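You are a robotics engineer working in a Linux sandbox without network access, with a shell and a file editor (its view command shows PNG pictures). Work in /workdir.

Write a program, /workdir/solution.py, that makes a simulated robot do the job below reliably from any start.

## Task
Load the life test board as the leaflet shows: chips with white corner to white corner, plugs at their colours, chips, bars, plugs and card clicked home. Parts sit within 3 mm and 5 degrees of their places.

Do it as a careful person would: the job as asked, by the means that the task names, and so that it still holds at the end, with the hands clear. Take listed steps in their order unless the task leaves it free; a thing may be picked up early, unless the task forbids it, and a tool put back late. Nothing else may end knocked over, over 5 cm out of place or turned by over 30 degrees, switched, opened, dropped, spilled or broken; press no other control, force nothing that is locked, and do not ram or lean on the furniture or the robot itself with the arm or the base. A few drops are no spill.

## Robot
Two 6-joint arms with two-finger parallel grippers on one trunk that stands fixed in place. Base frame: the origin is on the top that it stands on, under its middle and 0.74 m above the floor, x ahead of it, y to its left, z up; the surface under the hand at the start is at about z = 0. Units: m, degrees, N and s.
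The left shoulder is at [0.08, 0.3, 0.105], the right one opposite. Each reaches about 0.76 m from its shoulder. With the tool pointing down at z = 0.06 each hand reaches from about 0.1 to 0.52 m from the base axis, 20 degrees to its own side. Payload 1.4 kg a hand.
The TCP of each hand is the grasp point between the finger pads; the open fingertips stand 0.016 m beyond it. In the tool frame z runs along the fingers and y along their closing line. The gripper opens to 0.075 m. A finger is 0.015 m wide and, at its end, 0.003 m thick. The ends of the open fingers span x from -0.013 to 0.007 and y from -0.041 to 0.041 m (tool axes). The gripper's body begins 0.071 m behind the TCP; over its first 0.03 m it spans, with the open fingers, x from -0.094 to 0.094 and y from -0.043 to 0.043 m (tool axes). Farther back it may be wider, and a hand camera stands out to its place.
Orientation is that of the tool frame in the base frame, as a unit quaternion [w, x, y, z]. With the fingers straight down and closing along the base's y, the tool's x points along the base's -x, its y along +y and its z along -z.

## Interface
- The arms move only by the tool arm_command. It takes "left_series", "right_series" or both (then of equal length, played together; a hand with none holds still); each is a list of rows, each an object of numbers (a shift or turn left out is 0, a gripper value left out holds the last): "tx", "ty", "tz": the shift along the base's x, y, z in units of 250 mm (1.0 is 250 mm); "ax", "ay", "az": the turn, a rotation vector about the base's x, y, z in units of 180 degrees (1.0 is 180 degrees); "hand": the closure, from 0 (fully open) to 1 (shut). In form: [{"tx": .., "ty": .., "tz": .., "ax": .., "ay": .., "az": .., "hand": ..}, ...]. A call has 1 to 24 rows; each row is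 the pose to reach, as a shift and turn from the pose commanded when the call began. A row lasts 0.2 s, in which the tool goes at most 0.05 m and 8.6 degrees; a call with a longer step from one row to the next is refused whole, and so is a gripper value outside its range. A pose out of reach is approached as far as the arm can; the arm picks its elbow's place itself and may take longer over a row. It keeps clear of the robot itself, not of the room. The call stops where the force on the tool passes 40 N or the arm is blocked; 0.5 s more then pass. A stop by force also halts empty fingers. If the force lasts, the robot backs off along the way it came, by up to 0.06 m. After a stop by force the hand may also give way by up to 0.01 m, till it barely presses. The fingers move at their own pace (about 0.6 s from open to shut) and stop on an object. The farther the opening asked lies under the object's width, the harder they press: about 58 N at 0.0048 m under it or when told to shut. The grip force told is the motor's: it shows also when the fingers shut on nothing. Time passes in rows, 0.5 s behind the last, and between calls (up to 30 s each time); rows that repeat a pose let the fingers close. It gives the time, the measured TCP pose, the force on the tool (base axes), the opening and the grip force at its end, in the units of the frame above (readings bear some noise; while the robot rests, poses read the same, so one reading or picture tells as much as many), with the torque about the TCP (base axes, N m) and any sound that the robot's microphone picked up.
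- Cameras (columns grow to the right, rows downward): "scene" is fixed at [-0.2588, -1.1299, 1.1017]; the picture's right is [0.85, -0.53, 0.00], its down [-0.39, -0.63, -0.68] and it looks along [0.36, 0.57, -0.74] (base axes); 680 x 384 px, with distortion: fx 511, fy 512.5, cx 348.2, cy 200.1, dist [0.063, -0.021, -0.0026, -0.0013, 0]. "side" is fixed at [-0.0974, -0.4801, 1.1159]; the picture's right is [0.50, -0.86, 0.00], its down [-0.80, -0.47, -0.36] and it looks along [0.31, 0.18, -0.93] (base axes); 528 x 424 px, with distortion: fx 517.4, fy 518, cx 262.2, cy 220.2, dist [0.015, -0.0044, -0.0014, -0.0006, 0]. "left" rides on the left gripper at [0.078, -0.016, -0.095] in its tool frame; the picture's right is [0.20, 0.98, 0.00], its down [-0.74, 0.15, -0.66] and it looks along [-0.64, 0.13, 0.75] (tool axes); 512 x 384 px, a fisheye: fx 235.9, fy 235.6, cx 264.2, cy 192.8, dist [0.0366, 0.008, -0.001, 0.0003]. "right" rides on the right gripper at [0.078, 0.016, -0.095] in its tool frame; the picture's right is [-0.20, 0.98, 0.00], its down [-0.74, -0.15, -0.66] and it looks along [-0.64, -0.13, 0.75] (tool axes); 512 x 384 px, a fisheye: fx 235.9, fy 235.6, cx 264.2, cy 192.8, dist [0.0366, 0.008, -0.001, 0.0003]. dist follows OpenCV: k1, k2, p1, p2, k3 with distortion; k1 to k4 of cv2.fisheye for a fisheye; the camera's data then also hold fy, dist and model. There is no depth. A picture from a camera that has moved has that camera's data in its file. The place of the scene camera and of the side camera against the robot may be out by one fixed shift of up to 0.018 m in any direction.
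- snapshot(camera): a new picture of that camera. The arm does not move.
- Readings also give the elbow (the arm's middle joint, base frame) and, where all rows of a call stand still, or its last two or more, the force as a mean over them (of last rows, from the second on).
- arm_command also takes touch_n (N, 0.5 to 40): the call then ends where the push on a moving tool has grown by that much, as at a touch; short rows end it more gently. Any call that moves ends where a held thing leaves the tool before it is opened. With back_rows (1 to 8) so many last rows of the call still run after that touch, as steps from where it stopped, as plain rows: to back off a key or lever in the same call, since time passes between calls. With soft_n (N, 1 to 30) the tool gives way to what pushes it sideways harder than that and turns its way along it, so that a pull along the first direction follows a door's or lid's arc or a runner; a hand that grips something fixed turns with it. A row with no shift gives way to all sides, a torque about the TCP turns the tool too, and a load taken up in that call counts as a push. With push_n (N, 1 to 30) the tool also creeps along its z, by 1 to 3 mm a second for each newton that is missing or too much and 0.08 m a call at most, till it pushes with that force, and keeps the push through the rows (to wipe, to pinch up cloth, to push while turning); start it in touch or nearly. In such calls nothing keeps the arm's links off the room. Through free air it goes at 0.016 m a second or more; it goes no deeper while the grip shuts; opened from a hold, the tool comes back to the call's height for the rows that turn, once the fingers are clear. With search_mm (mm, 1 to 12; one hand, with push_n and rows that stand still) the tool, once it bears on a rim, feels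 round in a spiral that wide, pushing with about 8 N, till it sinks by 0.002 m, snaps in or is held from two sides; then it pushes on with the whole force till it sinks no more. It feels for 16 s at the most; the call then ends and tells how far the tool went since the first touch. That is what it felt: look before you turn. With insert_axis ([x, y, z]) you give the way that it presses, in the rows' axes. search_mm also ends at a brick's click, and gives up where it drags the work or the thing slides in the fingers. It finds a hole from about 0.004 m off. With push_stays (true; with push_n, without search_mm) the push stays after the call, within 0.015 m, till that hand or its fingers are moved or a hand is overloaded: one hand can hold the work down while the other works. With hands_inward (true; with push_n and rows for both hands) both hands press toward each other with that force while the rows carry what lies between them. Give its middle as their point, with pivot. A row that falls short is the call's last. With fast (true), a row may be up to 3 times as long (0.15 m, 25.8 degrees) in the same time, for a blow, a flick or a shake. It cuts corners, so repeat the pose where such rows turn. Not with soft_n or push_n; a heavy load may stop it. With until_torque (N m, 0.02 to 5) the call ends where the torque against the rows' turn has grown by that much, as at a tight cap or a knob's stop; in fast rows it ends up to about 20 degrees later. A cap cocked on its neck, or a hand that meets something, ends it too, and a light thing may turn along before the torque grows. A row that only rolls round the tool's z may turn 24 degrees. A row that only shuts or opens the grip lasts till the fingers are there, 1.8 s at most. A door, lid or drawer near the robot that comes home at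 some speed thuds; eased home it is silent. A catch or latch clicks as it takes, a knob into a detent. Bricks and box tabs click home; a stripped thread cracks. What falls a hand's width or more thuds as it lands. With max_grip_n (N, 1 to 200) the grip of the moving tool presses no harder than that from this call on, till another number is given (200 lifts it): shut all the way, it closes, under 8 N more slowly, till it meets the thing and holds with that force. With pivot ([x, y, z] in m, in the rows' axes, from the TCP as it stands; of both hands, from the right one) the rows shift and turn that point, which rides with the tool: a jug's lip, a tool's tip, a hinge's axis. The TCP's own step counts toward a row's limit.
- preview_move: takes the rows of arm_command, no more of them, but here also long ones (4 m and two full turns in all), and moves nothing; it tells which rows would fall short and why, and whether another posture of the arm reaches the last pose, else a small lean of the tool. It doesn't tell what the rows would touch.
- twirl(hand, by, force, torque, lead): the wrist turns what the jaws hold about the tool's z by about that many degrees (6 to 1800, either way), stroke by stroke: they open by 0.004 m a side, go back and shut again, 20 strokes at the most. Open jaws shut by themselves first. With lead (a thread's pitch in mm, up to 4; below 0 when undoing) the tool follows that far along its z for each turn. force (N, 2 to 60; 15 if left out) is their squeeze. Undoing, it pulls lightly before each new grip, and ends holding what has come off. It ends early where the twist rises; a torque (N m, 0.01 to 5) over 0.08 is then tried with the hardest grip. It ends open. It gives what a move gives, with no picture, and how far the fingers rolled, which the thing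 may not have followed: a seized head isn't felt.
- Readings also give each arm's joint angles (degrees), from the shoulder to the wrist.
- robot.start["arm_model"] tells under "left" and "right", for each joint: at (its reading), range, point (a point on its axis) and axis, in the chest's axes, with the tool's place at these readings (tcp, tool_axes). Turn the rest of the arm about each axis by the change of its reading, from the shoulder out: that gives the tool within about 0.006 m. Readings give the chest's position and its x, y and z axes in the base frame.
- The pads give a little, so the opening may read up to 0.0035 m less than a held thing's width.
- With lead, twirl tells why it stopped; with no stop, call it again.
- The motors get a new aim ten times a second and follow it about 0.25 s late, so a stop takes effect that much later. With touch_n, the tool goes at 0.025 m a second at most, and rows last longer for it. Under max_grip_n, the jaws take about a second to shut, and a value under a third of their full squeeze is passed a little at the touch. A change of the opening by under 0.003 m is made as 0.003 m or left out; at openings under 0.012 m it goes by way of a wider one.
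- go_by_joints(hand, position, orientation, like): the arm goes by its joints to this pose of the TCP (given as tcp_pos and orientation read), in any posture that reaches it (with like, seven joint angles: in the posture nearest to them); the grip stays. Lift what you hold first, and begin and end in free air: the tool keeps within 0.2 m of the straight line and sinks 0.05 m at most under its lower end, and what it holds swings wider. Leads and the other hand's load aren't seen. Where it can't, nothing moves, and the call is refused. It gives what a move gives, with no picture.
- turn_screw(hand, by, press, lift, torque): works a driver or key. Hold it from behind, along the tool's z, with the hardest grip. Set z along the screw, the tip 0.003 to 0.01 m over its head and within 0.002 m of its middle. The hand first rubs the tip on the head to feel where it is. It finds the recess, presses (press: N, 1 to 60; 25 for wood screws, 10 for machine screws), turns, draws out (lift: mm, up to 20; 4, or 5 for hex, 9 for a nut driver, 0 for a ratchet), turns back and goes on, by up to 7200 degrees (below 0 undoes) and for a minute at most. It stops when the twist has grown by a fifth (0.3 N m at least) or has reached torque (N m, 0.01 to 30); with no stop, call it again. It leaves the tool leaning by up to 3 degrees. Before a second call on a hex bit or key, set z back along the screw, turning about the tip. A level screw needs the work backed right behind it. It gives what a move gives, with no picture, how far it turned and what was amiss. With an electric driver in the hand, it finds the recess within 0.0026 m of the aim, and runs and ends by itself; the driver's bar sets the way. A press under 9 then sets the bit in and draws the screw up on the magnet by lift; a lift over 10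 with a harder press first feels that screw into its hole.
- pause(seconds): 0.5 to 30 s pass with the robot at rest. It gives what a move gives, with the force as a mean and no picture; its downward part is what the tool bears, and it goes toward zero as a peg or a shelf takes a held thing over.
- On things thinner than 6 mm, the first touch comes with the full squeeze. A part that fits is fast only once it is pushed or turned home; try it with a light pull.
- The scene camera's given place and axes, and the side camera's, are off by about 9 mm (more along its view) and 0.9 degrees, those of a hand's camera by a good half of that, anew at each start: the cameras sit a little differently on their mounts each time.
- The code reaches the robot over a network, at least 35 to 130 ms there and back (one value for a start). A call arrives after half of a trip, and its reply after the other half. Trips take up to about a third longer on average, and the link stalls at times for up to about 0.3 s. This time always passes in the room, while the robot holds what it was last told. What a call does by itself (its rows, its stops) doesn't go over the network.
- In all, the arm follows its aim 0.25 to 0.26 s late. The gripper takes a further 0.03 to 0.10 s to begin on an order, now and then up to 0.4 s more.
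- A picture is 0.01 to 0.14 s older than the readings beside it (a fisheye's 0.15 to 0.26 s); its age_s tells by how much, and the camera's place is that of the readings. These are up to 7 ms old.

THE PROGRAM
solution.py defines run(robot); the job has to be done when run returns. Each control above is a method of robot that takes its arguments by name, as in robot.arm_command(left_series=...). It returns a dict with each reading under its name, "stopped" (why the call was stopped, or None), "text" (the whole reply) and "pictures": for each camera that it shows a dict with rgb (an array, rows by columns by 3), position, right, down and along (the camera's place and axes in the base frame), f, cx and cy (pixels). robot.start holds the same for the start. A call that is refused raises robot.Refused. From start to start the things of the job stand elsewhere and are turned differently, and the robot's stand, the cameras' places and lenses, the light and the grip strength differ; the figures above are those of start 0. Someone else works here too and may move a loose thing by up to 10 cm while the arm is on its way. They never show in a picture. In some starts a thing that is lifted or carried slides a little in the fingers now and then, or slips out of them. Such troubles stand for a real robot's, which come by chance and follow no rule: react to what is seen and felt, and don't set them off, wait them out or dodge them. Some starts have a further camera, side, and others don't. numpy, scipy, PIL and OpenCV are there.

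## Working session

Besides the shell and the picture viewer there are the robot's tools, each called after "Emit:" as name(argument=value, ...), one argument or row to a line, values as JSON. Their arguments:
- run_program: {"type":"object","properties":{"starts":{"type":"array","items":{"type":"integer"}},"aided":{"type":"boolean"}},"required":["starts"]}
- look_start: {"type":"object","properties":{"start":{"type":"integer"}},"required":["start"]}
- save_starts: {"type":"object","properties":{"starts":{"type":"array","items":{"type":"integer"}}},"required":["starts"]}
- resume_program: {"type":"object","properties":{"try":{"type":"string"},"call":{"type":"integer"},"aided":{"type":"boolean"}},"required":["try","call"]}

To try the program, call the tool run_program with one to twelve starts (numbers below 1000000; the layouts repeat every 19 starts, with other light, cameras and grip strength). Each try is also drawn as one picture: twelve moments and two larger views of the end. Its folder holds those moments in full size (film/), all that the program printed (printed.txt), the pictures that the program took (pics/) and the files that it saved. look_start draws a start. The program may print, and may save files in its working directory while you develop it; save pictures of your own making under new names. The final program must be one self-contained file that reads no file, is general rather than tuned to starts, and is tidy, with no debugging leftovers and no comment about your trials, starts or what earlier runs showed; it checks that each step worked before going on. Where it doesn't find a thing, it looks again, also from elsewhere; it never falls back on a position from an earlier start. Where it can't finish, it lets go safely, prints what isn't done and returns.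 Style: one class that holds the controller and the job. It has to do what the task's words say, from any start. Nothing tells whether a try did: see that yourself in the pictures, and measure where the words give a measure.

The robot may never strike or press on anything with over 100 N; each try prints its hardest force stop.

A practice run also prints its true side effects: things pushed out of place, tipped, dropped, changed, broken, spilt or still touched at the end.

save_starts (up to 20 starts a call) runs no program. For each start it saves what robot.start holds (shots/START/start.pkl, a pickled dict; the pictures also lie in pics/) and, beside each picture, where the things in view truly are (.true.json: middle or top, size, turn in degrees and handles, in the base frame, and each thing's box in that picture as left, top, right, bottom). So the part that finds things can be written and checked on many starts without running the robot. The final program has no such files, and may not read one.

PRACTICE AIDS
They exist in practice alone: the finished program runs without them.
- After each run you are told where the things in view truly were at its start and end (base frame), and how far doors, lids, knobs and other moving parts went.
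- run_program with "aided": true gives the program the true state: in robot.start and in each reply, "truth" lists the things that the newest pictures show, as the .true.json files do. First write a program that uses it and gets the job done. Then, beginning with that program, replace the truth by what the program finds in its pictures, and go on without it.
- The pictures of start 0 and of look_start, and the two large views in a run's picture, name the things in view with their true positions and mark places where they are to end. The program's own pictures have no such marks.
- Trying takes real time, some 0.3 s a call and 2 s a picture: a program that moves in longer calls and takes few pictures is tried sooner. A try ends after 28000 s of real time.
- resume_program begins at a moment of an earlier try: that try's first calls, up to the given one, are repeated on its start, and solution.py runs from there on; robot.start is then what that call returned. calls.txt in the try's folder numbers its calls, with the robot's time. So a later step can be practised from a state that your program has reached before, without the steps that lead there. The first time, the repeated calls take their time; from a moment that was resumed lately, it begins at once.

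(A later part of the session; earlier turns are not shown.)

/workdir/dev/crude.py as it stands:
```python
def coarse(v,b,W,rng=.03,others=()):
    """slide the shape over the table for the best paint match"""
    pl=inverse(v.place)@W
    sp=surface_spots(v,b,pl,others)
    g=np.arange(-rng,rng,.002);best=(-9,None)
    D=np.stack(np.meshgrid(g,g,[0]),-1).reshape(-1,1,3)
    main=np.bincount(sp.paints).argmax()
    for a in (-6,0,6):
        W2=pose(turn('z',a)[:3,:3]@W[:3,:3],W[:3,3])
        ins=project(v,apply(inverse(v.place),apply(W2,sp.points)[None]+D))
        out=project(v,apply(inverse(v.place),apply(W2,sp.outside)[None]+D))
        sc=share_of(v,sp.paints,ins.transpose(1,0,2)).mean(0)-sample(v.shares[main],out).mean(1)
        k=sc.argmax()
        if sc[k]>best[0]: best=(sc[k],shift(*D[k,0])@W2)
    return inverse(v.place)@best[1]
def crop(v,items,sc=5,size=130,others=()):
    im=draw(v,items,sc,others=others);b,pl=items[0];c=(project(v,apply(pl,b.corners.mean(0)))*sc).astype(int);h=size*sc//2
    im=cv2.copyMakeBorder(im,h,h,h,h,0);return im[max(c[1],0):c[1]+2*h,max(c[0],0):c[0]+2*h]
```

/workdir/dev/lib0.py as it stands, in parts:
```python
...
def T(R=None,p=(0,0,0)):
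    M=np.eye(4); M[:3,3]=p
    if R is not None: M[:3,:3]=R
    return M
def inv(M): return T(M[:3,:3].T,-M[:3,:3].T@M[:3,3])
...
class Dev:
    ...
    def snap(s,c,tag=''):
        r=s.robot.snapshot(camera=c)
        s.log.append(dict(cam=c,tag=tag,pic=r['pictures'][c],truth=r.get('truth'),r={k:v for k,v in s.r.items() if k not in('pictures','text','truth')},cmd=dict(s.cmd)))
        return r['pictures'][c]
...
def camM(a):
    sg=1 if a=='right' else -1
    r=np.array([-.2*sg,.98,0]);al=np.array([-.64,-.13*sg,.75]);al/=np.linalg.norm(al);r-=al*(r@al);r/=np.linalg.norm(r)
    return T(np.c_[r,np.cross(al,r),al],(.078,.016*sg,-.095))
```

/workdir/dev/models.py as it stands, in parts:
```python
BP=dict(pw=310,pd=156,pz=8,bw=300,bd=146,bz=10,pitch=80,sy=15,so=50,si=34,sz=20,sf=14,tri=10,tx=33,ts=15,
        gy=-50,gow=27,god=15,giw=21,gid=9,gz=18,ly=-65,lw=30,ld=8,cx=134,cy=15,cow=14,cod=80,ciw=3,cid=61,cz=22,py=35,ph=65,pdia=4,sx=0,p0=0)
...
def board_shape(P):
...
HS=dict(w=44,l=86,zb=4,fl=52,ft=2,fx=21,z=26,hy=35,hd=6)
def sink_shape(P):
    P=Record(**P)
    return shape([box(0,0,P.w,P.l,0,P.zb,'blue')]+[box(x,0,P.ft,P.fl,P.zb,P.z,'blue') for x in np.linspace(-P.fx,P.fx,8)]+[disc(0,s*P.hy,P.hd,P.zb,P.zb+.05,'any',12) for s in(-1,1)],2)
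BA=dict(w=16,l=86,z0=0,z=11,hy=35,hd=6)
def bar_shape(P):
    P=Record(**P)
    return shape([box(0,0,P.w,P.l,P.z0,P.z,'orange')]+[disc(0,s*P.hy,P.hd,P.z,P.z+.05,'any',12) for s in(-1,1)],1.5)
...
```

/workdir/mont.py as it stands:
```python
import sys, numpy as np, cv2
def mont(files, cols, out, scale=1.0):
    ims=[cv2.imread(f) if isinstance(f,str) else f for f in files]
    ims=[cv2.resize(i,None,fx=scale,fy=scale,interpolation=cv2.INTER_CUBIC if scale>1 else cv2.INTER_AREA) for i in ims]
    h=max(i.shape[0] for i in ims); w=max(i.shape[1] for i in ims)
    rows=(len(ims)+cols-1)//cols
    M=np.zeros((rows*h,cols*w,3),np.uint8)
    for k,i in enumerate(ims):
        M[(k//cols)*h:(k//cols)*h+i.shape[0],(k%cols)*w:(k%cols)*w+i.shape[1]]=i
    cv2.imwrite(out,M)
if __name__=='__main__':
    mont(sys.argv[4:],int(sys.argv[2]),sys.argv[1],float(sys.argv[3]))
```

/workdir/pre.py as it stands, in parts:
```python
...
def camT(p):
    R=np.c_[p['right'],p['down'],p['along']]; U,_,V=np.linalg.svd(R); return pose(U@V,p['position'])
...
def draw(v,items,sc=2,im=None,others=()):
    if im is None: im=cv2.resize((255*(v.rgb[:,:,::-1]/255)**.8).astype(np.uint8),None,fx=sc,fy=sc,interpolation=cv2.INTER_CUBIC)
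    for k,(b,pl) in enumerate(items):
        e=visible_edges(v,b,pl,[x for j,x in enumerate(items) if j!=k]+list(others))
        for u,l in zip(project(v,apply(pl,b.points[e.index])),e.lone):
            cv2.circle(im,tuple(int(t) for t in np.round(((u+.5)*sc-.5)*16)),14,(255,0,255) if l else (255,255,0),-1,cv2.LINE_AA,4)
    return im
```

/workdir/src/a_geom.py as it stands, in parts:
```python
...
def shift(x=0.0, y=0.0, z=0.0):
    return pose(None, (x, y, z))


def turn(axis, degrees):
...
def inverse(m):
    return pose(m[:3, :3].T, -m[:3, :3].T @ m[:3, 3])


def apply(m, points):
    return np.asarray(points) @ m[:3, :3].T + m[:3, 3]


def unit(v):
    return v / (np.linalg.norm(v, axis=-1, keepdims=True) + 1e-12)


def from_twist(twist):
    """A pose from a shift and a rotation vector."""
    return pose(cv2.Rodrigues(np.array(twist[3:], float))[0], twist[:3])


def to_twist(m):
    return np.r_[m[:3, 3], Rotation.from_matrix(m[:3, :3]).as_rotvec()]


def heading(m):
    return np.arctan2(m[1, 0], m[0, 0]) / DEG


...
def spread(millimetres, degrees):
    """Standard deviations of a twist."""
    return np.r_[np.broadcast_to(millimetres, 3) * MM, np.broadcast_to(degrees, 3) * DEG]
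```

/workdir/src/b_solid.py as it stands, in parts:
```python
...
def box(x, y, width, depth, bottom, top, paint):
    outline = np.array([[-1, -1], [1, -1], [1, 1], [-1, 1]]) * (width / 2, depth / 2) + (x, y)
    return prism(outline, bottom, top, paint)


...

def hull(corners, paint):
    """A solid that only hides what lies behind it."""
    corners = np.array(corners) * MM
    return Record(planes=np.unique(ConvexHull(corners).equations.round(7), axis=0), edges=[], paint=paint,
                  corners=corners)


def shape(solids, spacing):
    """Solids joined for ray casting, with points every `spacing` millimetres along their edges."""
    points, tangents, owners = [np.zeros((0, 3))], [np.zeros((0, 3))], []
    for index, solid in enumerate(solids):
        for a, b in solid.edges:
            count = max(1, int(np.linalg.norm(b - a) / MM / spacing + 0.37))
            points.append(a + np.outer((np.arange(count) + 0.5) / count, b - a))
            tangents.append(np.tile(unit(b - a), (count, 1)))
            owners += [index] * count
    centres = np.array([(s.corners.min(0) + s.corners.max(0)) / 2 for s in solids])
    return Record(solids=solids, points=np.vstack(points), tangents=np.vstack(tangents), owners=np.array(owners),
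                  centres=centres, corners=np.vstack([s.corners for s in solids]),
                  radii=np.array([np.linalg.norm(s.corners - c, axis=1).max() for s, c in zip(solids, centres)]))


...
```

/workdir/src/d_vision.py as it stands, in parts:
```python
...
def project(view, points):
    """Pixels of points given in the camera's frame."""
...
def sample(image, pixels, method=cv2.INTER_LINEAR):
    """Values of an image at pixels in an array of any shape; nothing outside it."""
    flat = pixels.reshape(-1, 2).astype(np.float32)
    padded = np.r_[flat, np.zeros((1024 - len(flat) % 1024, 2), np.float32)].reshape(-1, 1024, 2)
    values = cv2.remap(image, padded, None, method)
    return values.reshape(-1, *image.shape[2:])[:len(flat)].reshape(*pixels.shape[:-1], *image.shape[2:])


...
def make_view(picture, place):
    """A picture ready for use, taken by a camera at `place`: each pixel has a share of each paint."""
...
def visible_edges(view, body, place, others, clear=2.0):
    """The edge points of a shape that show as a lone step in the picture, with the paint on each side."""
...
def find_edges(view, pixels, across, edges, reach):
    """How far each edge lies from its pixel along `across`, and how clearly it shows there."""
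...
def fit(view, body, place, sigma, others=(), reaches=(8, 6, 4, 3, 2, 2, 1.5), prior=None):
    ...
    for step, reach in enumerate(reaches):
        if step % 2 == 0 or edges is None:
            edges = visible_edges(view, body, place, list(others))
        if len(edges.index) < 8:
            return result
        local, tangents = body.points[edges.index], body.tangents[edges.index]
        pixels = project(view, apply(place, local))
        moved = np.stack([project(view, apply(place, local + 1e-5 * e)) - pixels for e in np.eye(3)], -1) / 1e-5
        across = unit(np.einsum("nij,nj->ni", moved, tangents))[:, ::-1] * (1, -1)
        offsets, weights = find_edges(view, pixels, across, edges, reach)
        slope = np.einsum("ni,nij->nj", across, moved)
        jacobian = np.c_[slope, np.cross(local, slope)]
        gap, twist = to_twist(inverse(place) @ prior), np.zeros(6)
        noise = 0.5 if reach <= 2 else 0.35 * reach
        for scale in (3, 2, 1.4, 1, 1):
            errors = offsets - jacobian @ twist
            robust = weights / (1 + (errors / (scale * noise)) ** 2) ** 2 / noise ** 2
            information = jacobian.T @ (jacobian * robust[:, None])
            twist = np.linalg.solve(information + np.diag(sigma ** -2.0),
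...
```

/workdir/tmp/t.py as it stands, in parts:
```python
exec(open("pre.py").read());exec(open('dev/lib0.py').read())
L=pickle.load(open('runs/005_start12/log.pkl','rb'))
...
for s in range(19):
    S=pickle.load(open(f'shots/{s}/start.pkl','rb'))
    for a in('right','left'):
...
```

View /workdir/tmp/a.png

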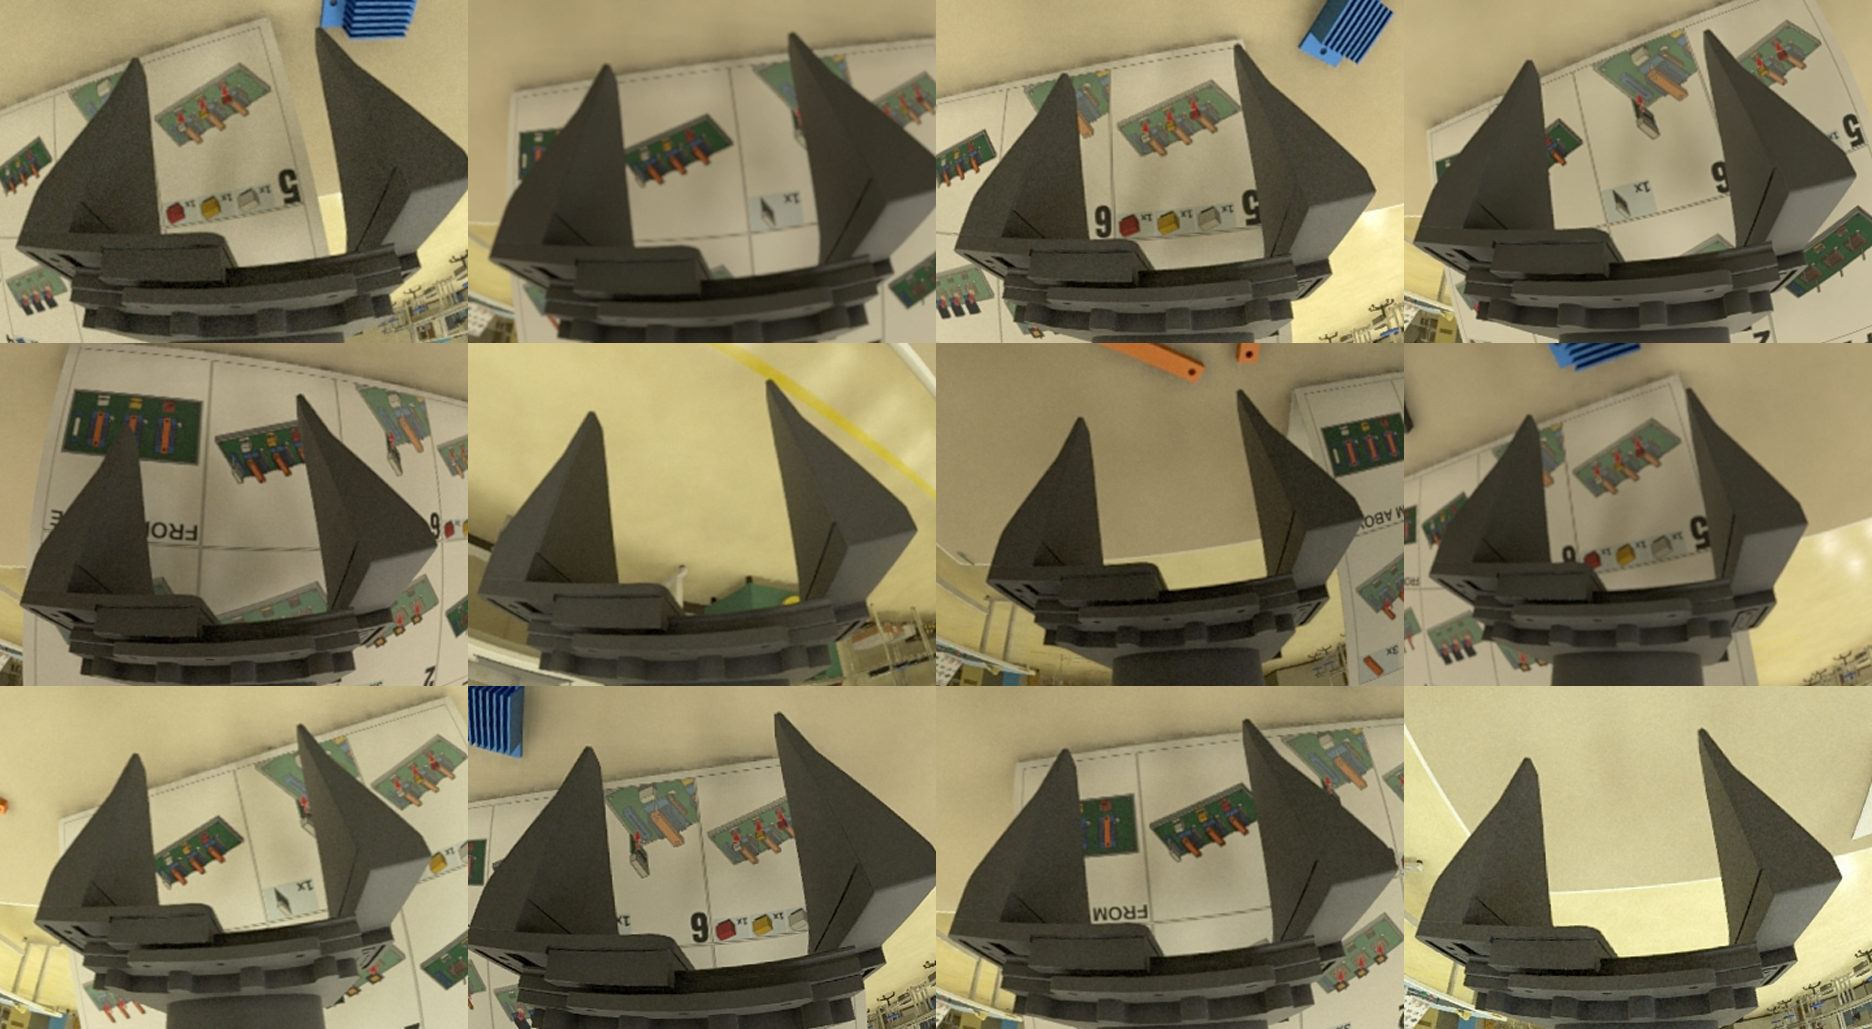

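```bash
cd /workdir && python - <<'E'
s=open('src/b_solid.py').read()
old=s[s.index('def hull('):s.index('def shape(')]
new='''def loft(first, second, paint):
    """The solid between two outlines with as many corners each."""
    first, second = np.array(first) * MM, np.array(second) * MM
    corners = np.r_[first, second]
    edges = [pair for ring in (first, second) for pair in zip(ring, np.roll(ring, -1, 0))] + list(zip(first, second))
    return Record(planes=np.unique(ConvexHull(corners).equations.round(7), axis=0), paint=paint, corners=corners,
                  edges=[] if paint == "hidden" else edges)


'''
s=s.replace(old,new)
open('src/b_solid.py','w').write(s)
E
cat > tmp/fing.py <<'E'
exec(open("pre.py").read());exec(open('dev/lib0.py').read())
FP=dict(f0=6.3,b0=-4.6,t0=1.8,z1=-10.5,f1=6.5,b1=-22,t1=5.7,g1=0,z2=-50,f2=6.5,b2=-62,t2=22,g2=3,z3=-58,t3=23,tb1=3,tb2=8)
def hand_shape(P,w,counts=None):
    P=Record(**P);S=[]
    for s in(1,-1):
        def ring(z,f,b,g,t,tb): return [(f,s*(w/2+g),z),(f,s*(w/2+t),z),(b,s*(w/2+tb),z),(b,s*(w/2+g),z)]
        R=[ring(16,P.f0,P.b0,0,P.t0,P.t0),ring(P.z1,P.f1,P.b1,P.g1,P.t1,P.tb1),ring(P.z2,P.f2,P.b2,P.g2,P.t2,P.tb2),ring(P.z3,P.f2,P.b2-8,P.g2,P.t3,P.tb2)]
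        for k,(a,b) in enumerate(zip(R,R[1:])):
            so=loft(a,b,'dark'); so.edges=so.edges[8:]+(so.edges[:4] if k==0 else []); S.append(so)
    S.append(box(-40,0,100,130,-100,-58,'hidden'))
    b=shape(S,1e9)
    fr=(np.arange(16)+.5)/16
    E=[(e,i) for i,so in enumerate(S) for e in so.edges]
    nn=[16 if np.linalg.norm(e[0]-e[1])>.02 else 3 for e,i in E]
    b.points=np.vstack([e[0]+np.outer((np.arange(n)+.5)/n,e[1]-e[0]) for (e,i),n in zip(E,nn)])
    b.tangents=np.repeat(b.tangents,nn,0);b.owners=np.repeat(b.owners,nn)
    return b
G=[]
for s in(12,31,50):
    L=pickle.load(open(f'runs/005_start{s}/log.pkl','rb'))
    G.append(('right',[(make_view(l['pic'],camT(l['pic'])),l['r']['right_width']*1000) for l in L if l['tag']=='f']))
for s in range(19):
    S=pickle.load(open(f'shots/{s}/start.pkl','rb'))
    for a in('right','left'): p=S['pictures'][a];G.append((a,[(make_view(p,camT(p)),S[a+'_width']*1000)]))
for a,vs in G:
    for v,w in vs: v.shares=v.shares.astype(np.float32); v.rgb=v.rgb.astype(np.uint8)
sig=spread(3.5,.5)
Ms=[]
for a,vs in G:
    v,w=vs[0];r=fit(v,hand_shape(FP,w),inverse(camM(a)),sig,reaches=(20,15,10,8,6,4,3,3));Ms.append(r.place)
free=[k for k in FP if k not in('tb1','tb2')]
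P=dict(FP)
for it in range(10):
    n=len(free);H=np.eye(n)/4;g=np.array([(FP[k]-P[k])/4 for k in free]);keep=[];es=[]
    cache={}
    for gi,(a,vs) in enumerate(G):
        pl=Ms[gi];Jp=[];Jd=[];E=[];Wt=[]
        for v,w in vs:
            w=round(w*2)/2
            if w not in cache:
                b=hand_shape(P,w);cache[w]=(b,[(hand_shape({**P,k:P[k]+1e-3},w).points-b.points)/1e-3 for k in free])
            b,db=cache[w]
            ed=visible_edges(v,b,pl,[]);k=ed.paints[:,0]!=ed.paints[:,1];ed=Record(index=ed.index[k],paints=ed.paints[k],lone=np.ones(k.sum(),bool))
            X=b.points[ed.index];px=project(v,apply(pl,X))
            mv=np.stack([project(v,apply(pl,X+1e-5*e))-px for e in np.eye(3)],-1)/1e-5
            ac=unit(np.einsum('nij,nj->ni',mv,b.tangents[ed.index]))[:,::-1]*(1,-1)
            e,wt=find_edges(v,px,ac,ed,4 if it<3 else 2)
            sl=np.einsum('ni,nij->nj',ac,mv)
            Jp.append(np.c_[sl,np.cross(X,sl)]);Jd.append(np.stack([(sl*d[ed.index]).sum(1) for d in db],1));E.append(e);Wt.append(wt/(1+(e/(3 if it<4 else 1))**2)**2)
        Jp,Jd,E,Wt=np.vstack(Jp),np.vstack(Jd),np.concatenate(E),np.concatenate(Wt)
        Ai=np.linalg.inv(Jp.T@(Jp*Wt[:,None])+np.diag(sig**-2));Bm=Jp.T@(Jd*Wt[:,None]);gp=Jp.T@(Wt*E)+to_twist(inverse(pl)@inverse(camM(a)))/sig**2
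        H+=Jd.T@(Jd*Wt[:,None])-Bm.T@Ai@Bm;g+=Jd.T@(Wt*E)-Bm.T@Ai@gp;keep.append((Ai,Bm,gp));es.append(np.median(np.abs(E[Wt>.1])))
    d=np.linalg.solve(H,g)
    for k,x in zip(free,d):P[k]+=x
    Ms=[m@from_twist(Ai@(gp-Bm@d)) for m,(Ai,Bm,gp) in zip(Ms,keep)]
    print(it,np.mean(es),np.max(es))
print({k:round(float(x),1) for k,x in P.items()});print(np.sqrt(np.diag(np.linalg.inv(H))))
D=np.array([to_twist(inverse(camM(a))@inverse(m))/spread(1,1) for (a,_),m in zip(G,Ms)])
print(D[:3]);print(D[3::2].mean(0),D[4::2].mean(0),D.std(0))
ims=[draw(v,[(hand_shape(P,w),Ms[gi])],3)[380:1100,300:1300] for gi,k in((0,0),(0,4),(5,0),(4,0)) for v,w in[G[gi][1][k]]]
mont(ims,2,'tmp/a.png')
E
time python tmp/fing.py
```

```text
0 0.4329268292682927 0.5
1 0.3048780487804878 0.5
2 0.31097560975609756 0.5
3 1.201785778851112 1.5910363048315048
4 0.22039781838780406 0.6038356572389603
5 0.14271003362245677 0.3426804393529892
6 0.11710317160298185 0.23839879781007767
7 0.10360885665911 0.1757756844162941
8 0.09391023273148187 0.11834695935249329
9 0.09120992771009119 0.1196855828166008
{'f0': 7.0, 'b0': -5.2, 't0': 3.0, 'z1': -11.2, 'f1': 7.2, 'b1': -28.5, 't1': 7.6, 'g1': 0.6, 'z2': -49.3, 'f2': 7.1, 'b2': -62.9, 't2': 23.4, 'g2': 3.4, 'z3': -58.0, 't3': 23.0, 'tb1': 3.0, 'tb2': 8.0}
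[0.4626 0.4826 0.0537 0.2611 0.4682 0.5631 0.088  0.0635 0.323  0.4862 0.8398 0.1835 0.148  1.9956 0.3041]
[[-2.1791  2.2895 -2.6151  0.3526 -0.2418 -0.4296]
 [-4.5938 -3.8668  1.5698  0.5284 -0.286   0.5546]
 [ 3.6979 -1.3443 -5.3358  0.07   -0.1661  0.6029]]
[-0.6794 -0.317  -0.0428 -0.056   0.0374  0.0164] [ 1.344  -0.5526  0.662  -0.0724  0.194   0.0225] [3.1594 2.8113 6.3617 0.3178 0.1998 0.3079]
real	0m12.977s
user	0m11.117s
sys	0m1.030s
```

View /workdir/tmp/a.png

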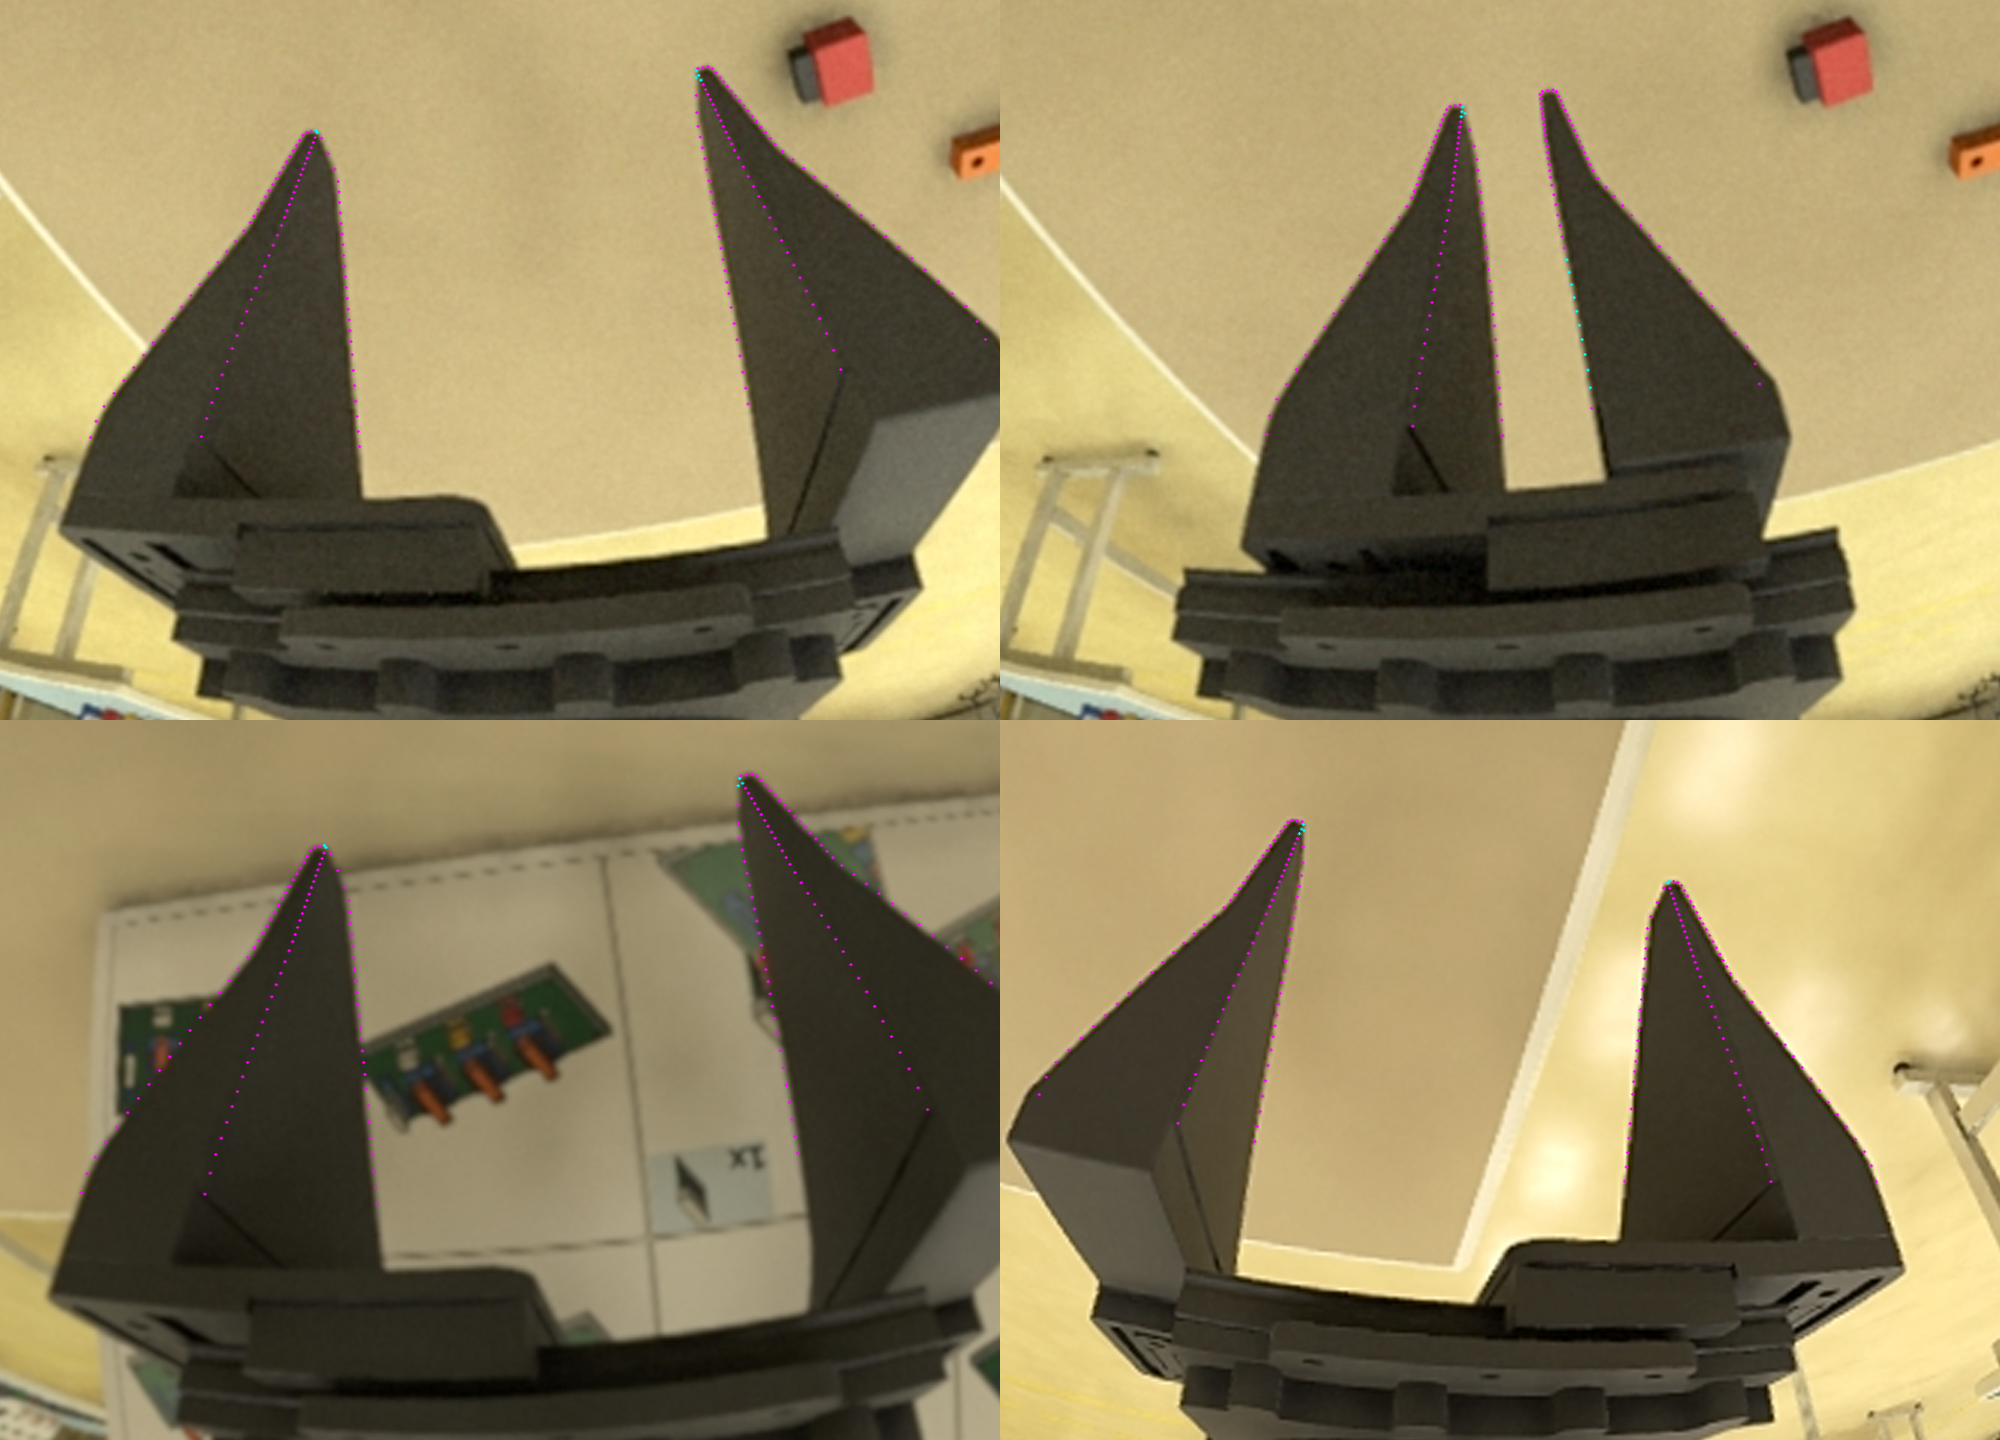

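```bash
cd /workdir && cat > tmp/t.py <<'E'
exec(open("pre.py").read());exec(open('dev/lib0.py').read());exec(open('dev/models.py').read());exec(open('dev/crude.py').read());exec(open('dev/ba.py').read())
L=pickle.load(open('runs/004_start12/log.pkl','rb'))
B=board_shape(BP);W=shift(.237,-.046,.005)@turn('z',-90)
V={};PL={}
for i in list(range(17))+list(range(22,27))+list(range(30,41)):
    v=make_view(L[i]['pic'],camT(L[i]['pic']))
    r=fit(v,B,inverse(v.place)@W,spread(20,6),reaches=(25,20,15,10,8,6,4,3,2,2,1.5))
    print(i,round(r.matched,2),r.count,end=' | ')
    if r.matched>.6 and r.count>100: V[i]=v;PL[i]=r.place
pickle.dump(PL,open('tmp/pl004.pkl','wb'))
ims=[]
for i in (0,2,5,9,3,7,11,12):
    if i not in V: continue
    v=V[i];im=cv2.resize((255*(v.rgb[:,:,::-1]/255)**.7).astype(np.uint8),None,fx=6,fy=6,interpolation=cv2.INTER_CUBIC)
    for x in(-80,0,80):
        for y in(-19,51):
            for z in(10,50,60,65,70,75,80):
                u=(project(v,apply(PL[i],np.array([x,y,z])*MM))+.5)*6
                cv2.circle(im,(int(u[0]),int(u[1])),2,(255,0,255) if z!=70 else (0,0,255),-1)
    c=((project(v,apply(PL[i],np.array([40,16,50])*MM))+.5)*6).astype(int)
    im=cv2.copyMakeBorder(im,450,450,450,450,0);ims.append(im[c[1]:c[1]+900,c[0]:c[0]+900])
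mont(ims[:4],2,'tmp/a.png')
E
python tmp/t.py
```

```text
0 0.95 1014 | 1 0.78 643 | 2 0.83 931 | 3 0.86 743 | 4 0.86 968 | 5 0.84 728 | 6 0.89 797 | 7 0.93 642 | 8 0.83 876 | 9 0.85 928 | 10 0.9 765 | 11 0.9 960 | 12 0.56 672 | 13 0.93 817 | 14 0.97 341 | 15 0.51 578 | 16 0.81 247 | 22 0.79 476 | 23 0.65 303 | 24 0.66 384 | 25 0.63 384 | 26 0.53 388 | 30 0.47 155 | 31 0.59 186 | 32 0.46 310 | 33 0.82 819 | 34 0.58 554 | 35 0.99 99 | 36 0.91 689 | 37 0.8 870 | 38 0.88 1040 | 39 0.82 898 | 40 0.84 736 | 
```

View /workdir/tmp/a.png

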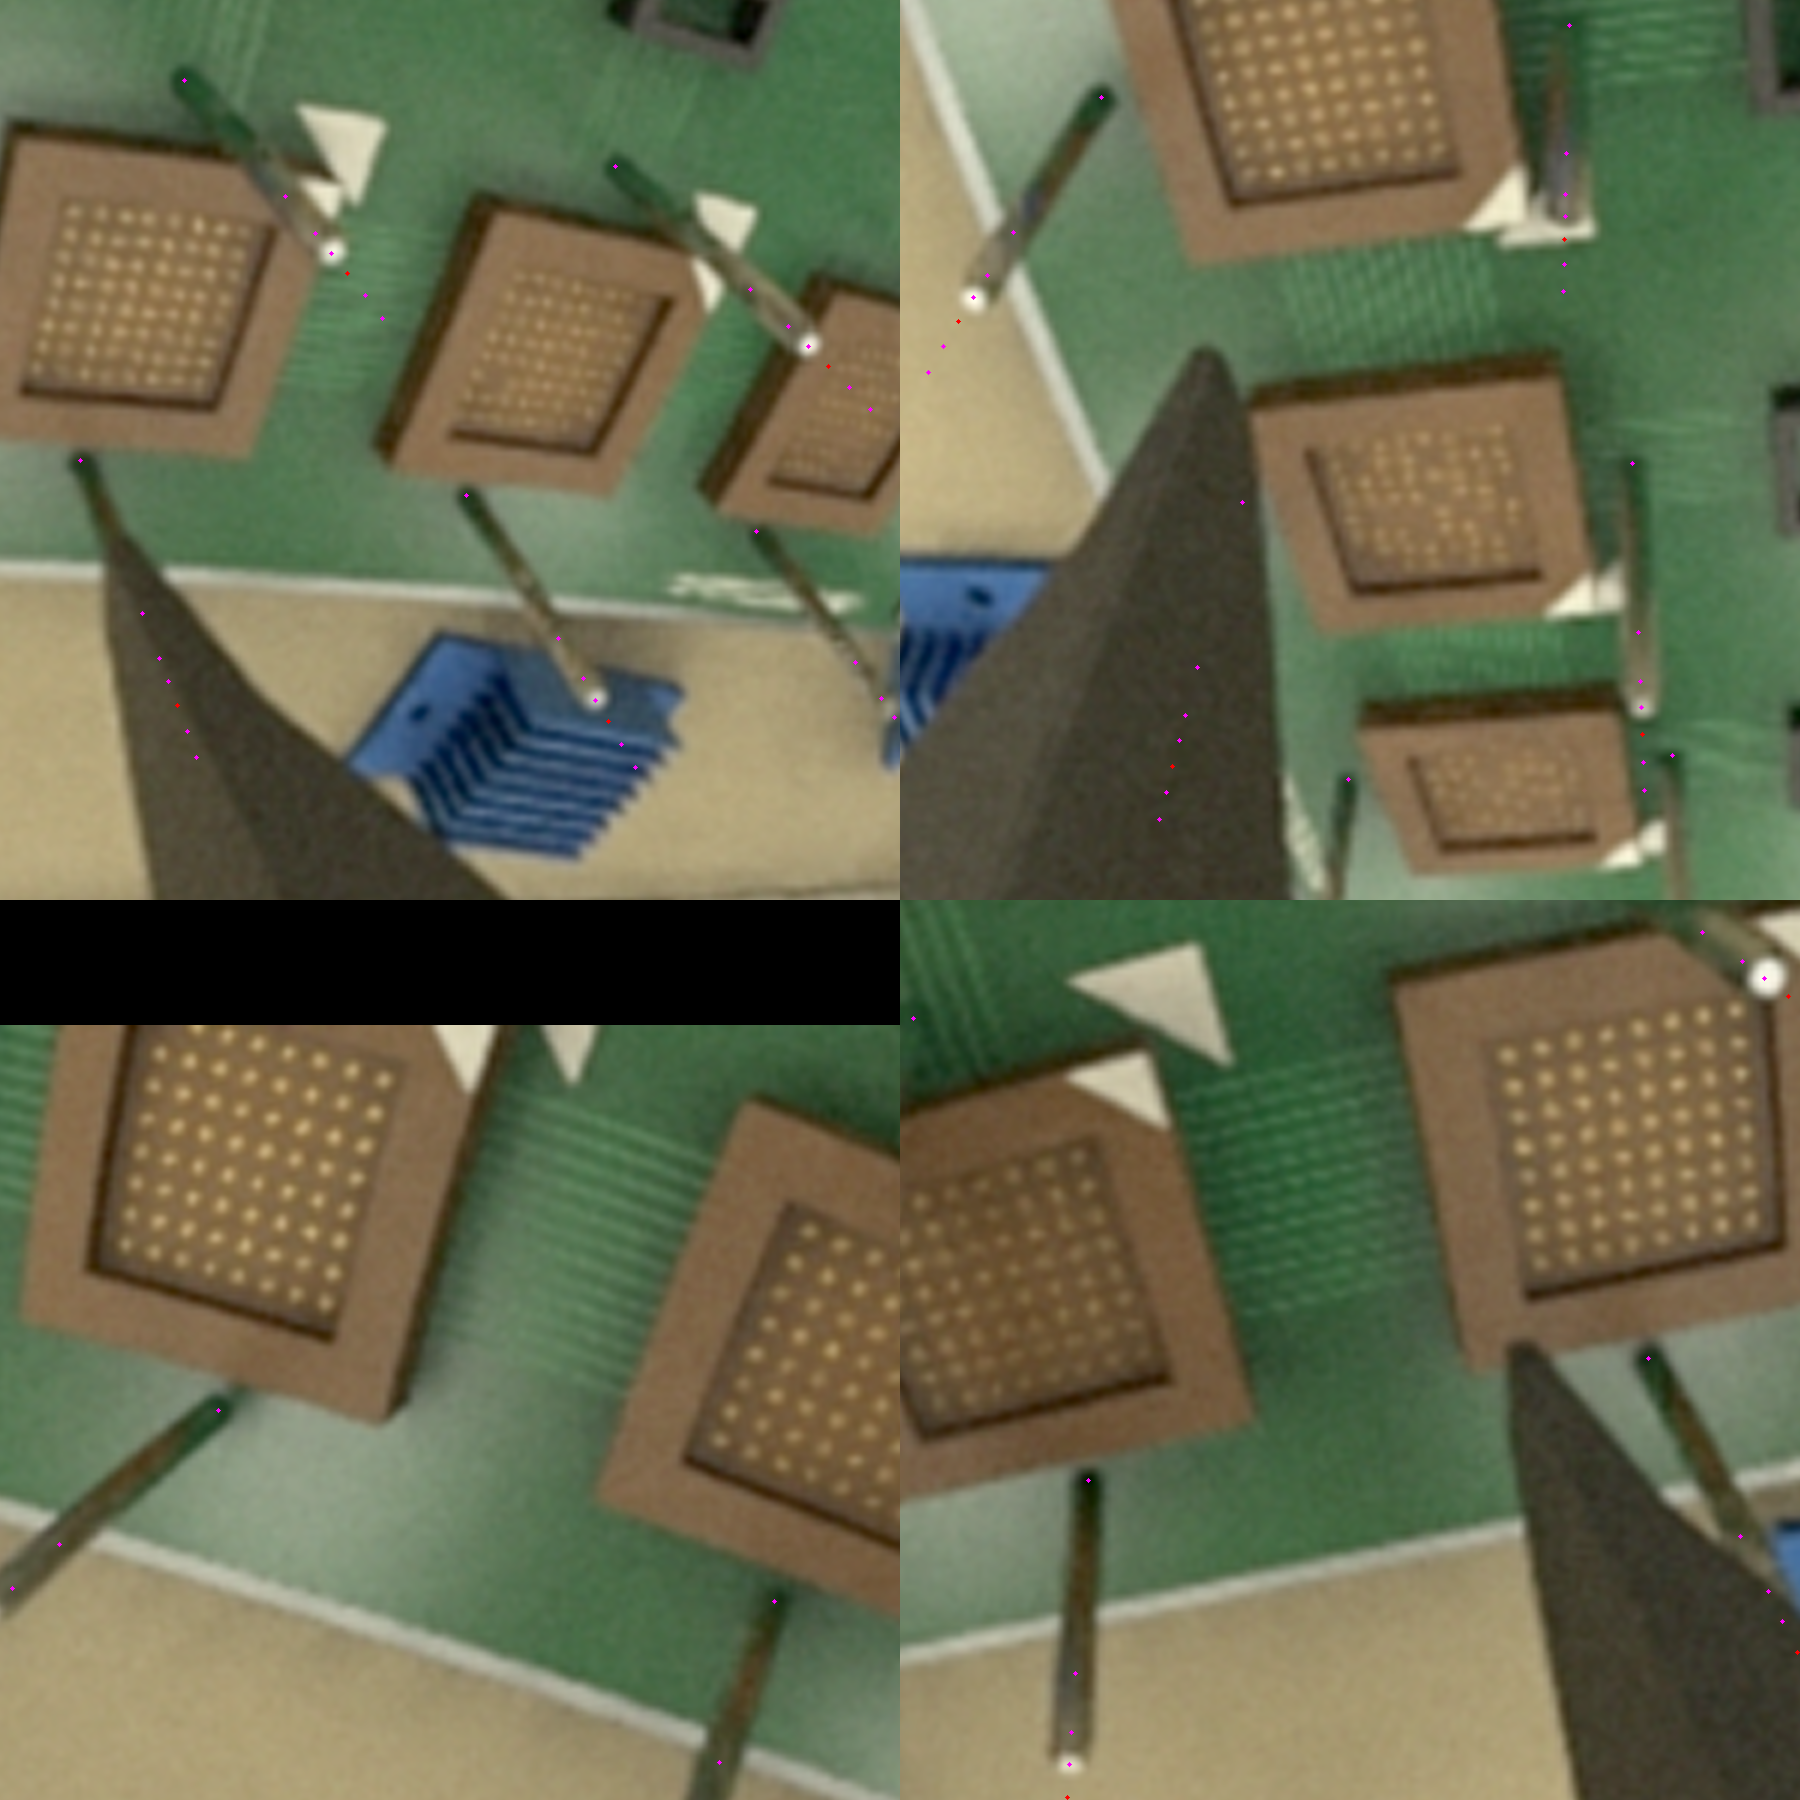

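```bash
cd /workdir && cat > tmp/t.py <<'E'
exec(open("pre.py").read());exec(open('dev/lib0.py').read());exec(open('dev/models.py').read());exec(open('dev/crude.py').read());exec(open('dev/ba.py').read())
L=pickle.load(open('runs/004_start12/log.pkl','rb'))
PL=pickle.load(open('tmp/pl004.pkl','rb'))
W=shift(.237,-.046,.005)@turn('z',-90)
V={i:make_view(L[i]['pic'],W@inverse(PL[i])) for i in PL}
HS.update(zb=5,hd=6.8);BA.update(hd=6.6)
for name,b,p in(('bar',bar_shape(BA),(.264,-.304,-73)),('sink',sink_shape(HS),(.367,.014,-8)),('sink',sink_shape(HS),(.331,.156,128))):
    P=shift(p[0],p[1],0)@turn('z',p[2])
    for it in range(4):
        H=np.eye(6);g=np.zeros(6);n=0
        for i,v in V.items():
            pl=inverse(v.place)@P
            if sample(v.usable,project(v,pl[:3,3])[None])[0]<1: continue
            r=fit(v,b,pl,spread(4,2),reaches=(8,6,4,3,2,2,1.5) if it<2 else (2,2,1.5))
            if r.matched<.7 or r.count<40: continue
            H+=r.information;g+=r.information@to_twist(inverse(pl)@r.place);n+=1
        P=P@from_twist(np.linalg.solve(H,g))
    print(name,n,P[:3,3]*1000,heading(P),P[:2,2]/DEG)
# card
ims=[]
P=shift(.357,-.227,.004)@turn('z',-102)
for i in(0,14,15,16,22,23,5,1):
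    l=L[i];v=V.get(i) or make_view(l['pic'],camT(l['pic']))
    c=project(v,apply(inverse(v.place)@P,[0,0,.03])).astype(int)
    im=cv2.copyMakeBorder((255*(v.rgb[:,:,::-1]/255)**.55).astype(np.uint8),70,70,70,70,0)[c[1]:c[1]+140,c[0]:c[0]+140];ims.append(im[::-1,::-1].copy())
mont(ims,4,'tmp/a.png',3.5)
E
python tmp/t.py
```

```text
bar 18 [ 260.4403 -299.1185   -2.4456] -73.25824291920661 [ 0.3364 -0.4952]
sink 19 [364.3266  17.4581  -2.6596] -8.520773259244748 [-0.1065  0.1157]
sink 8 [327.7471 160.4527  -2.7966] 127.82475901777589 [-0.0613 -0.0472]
```

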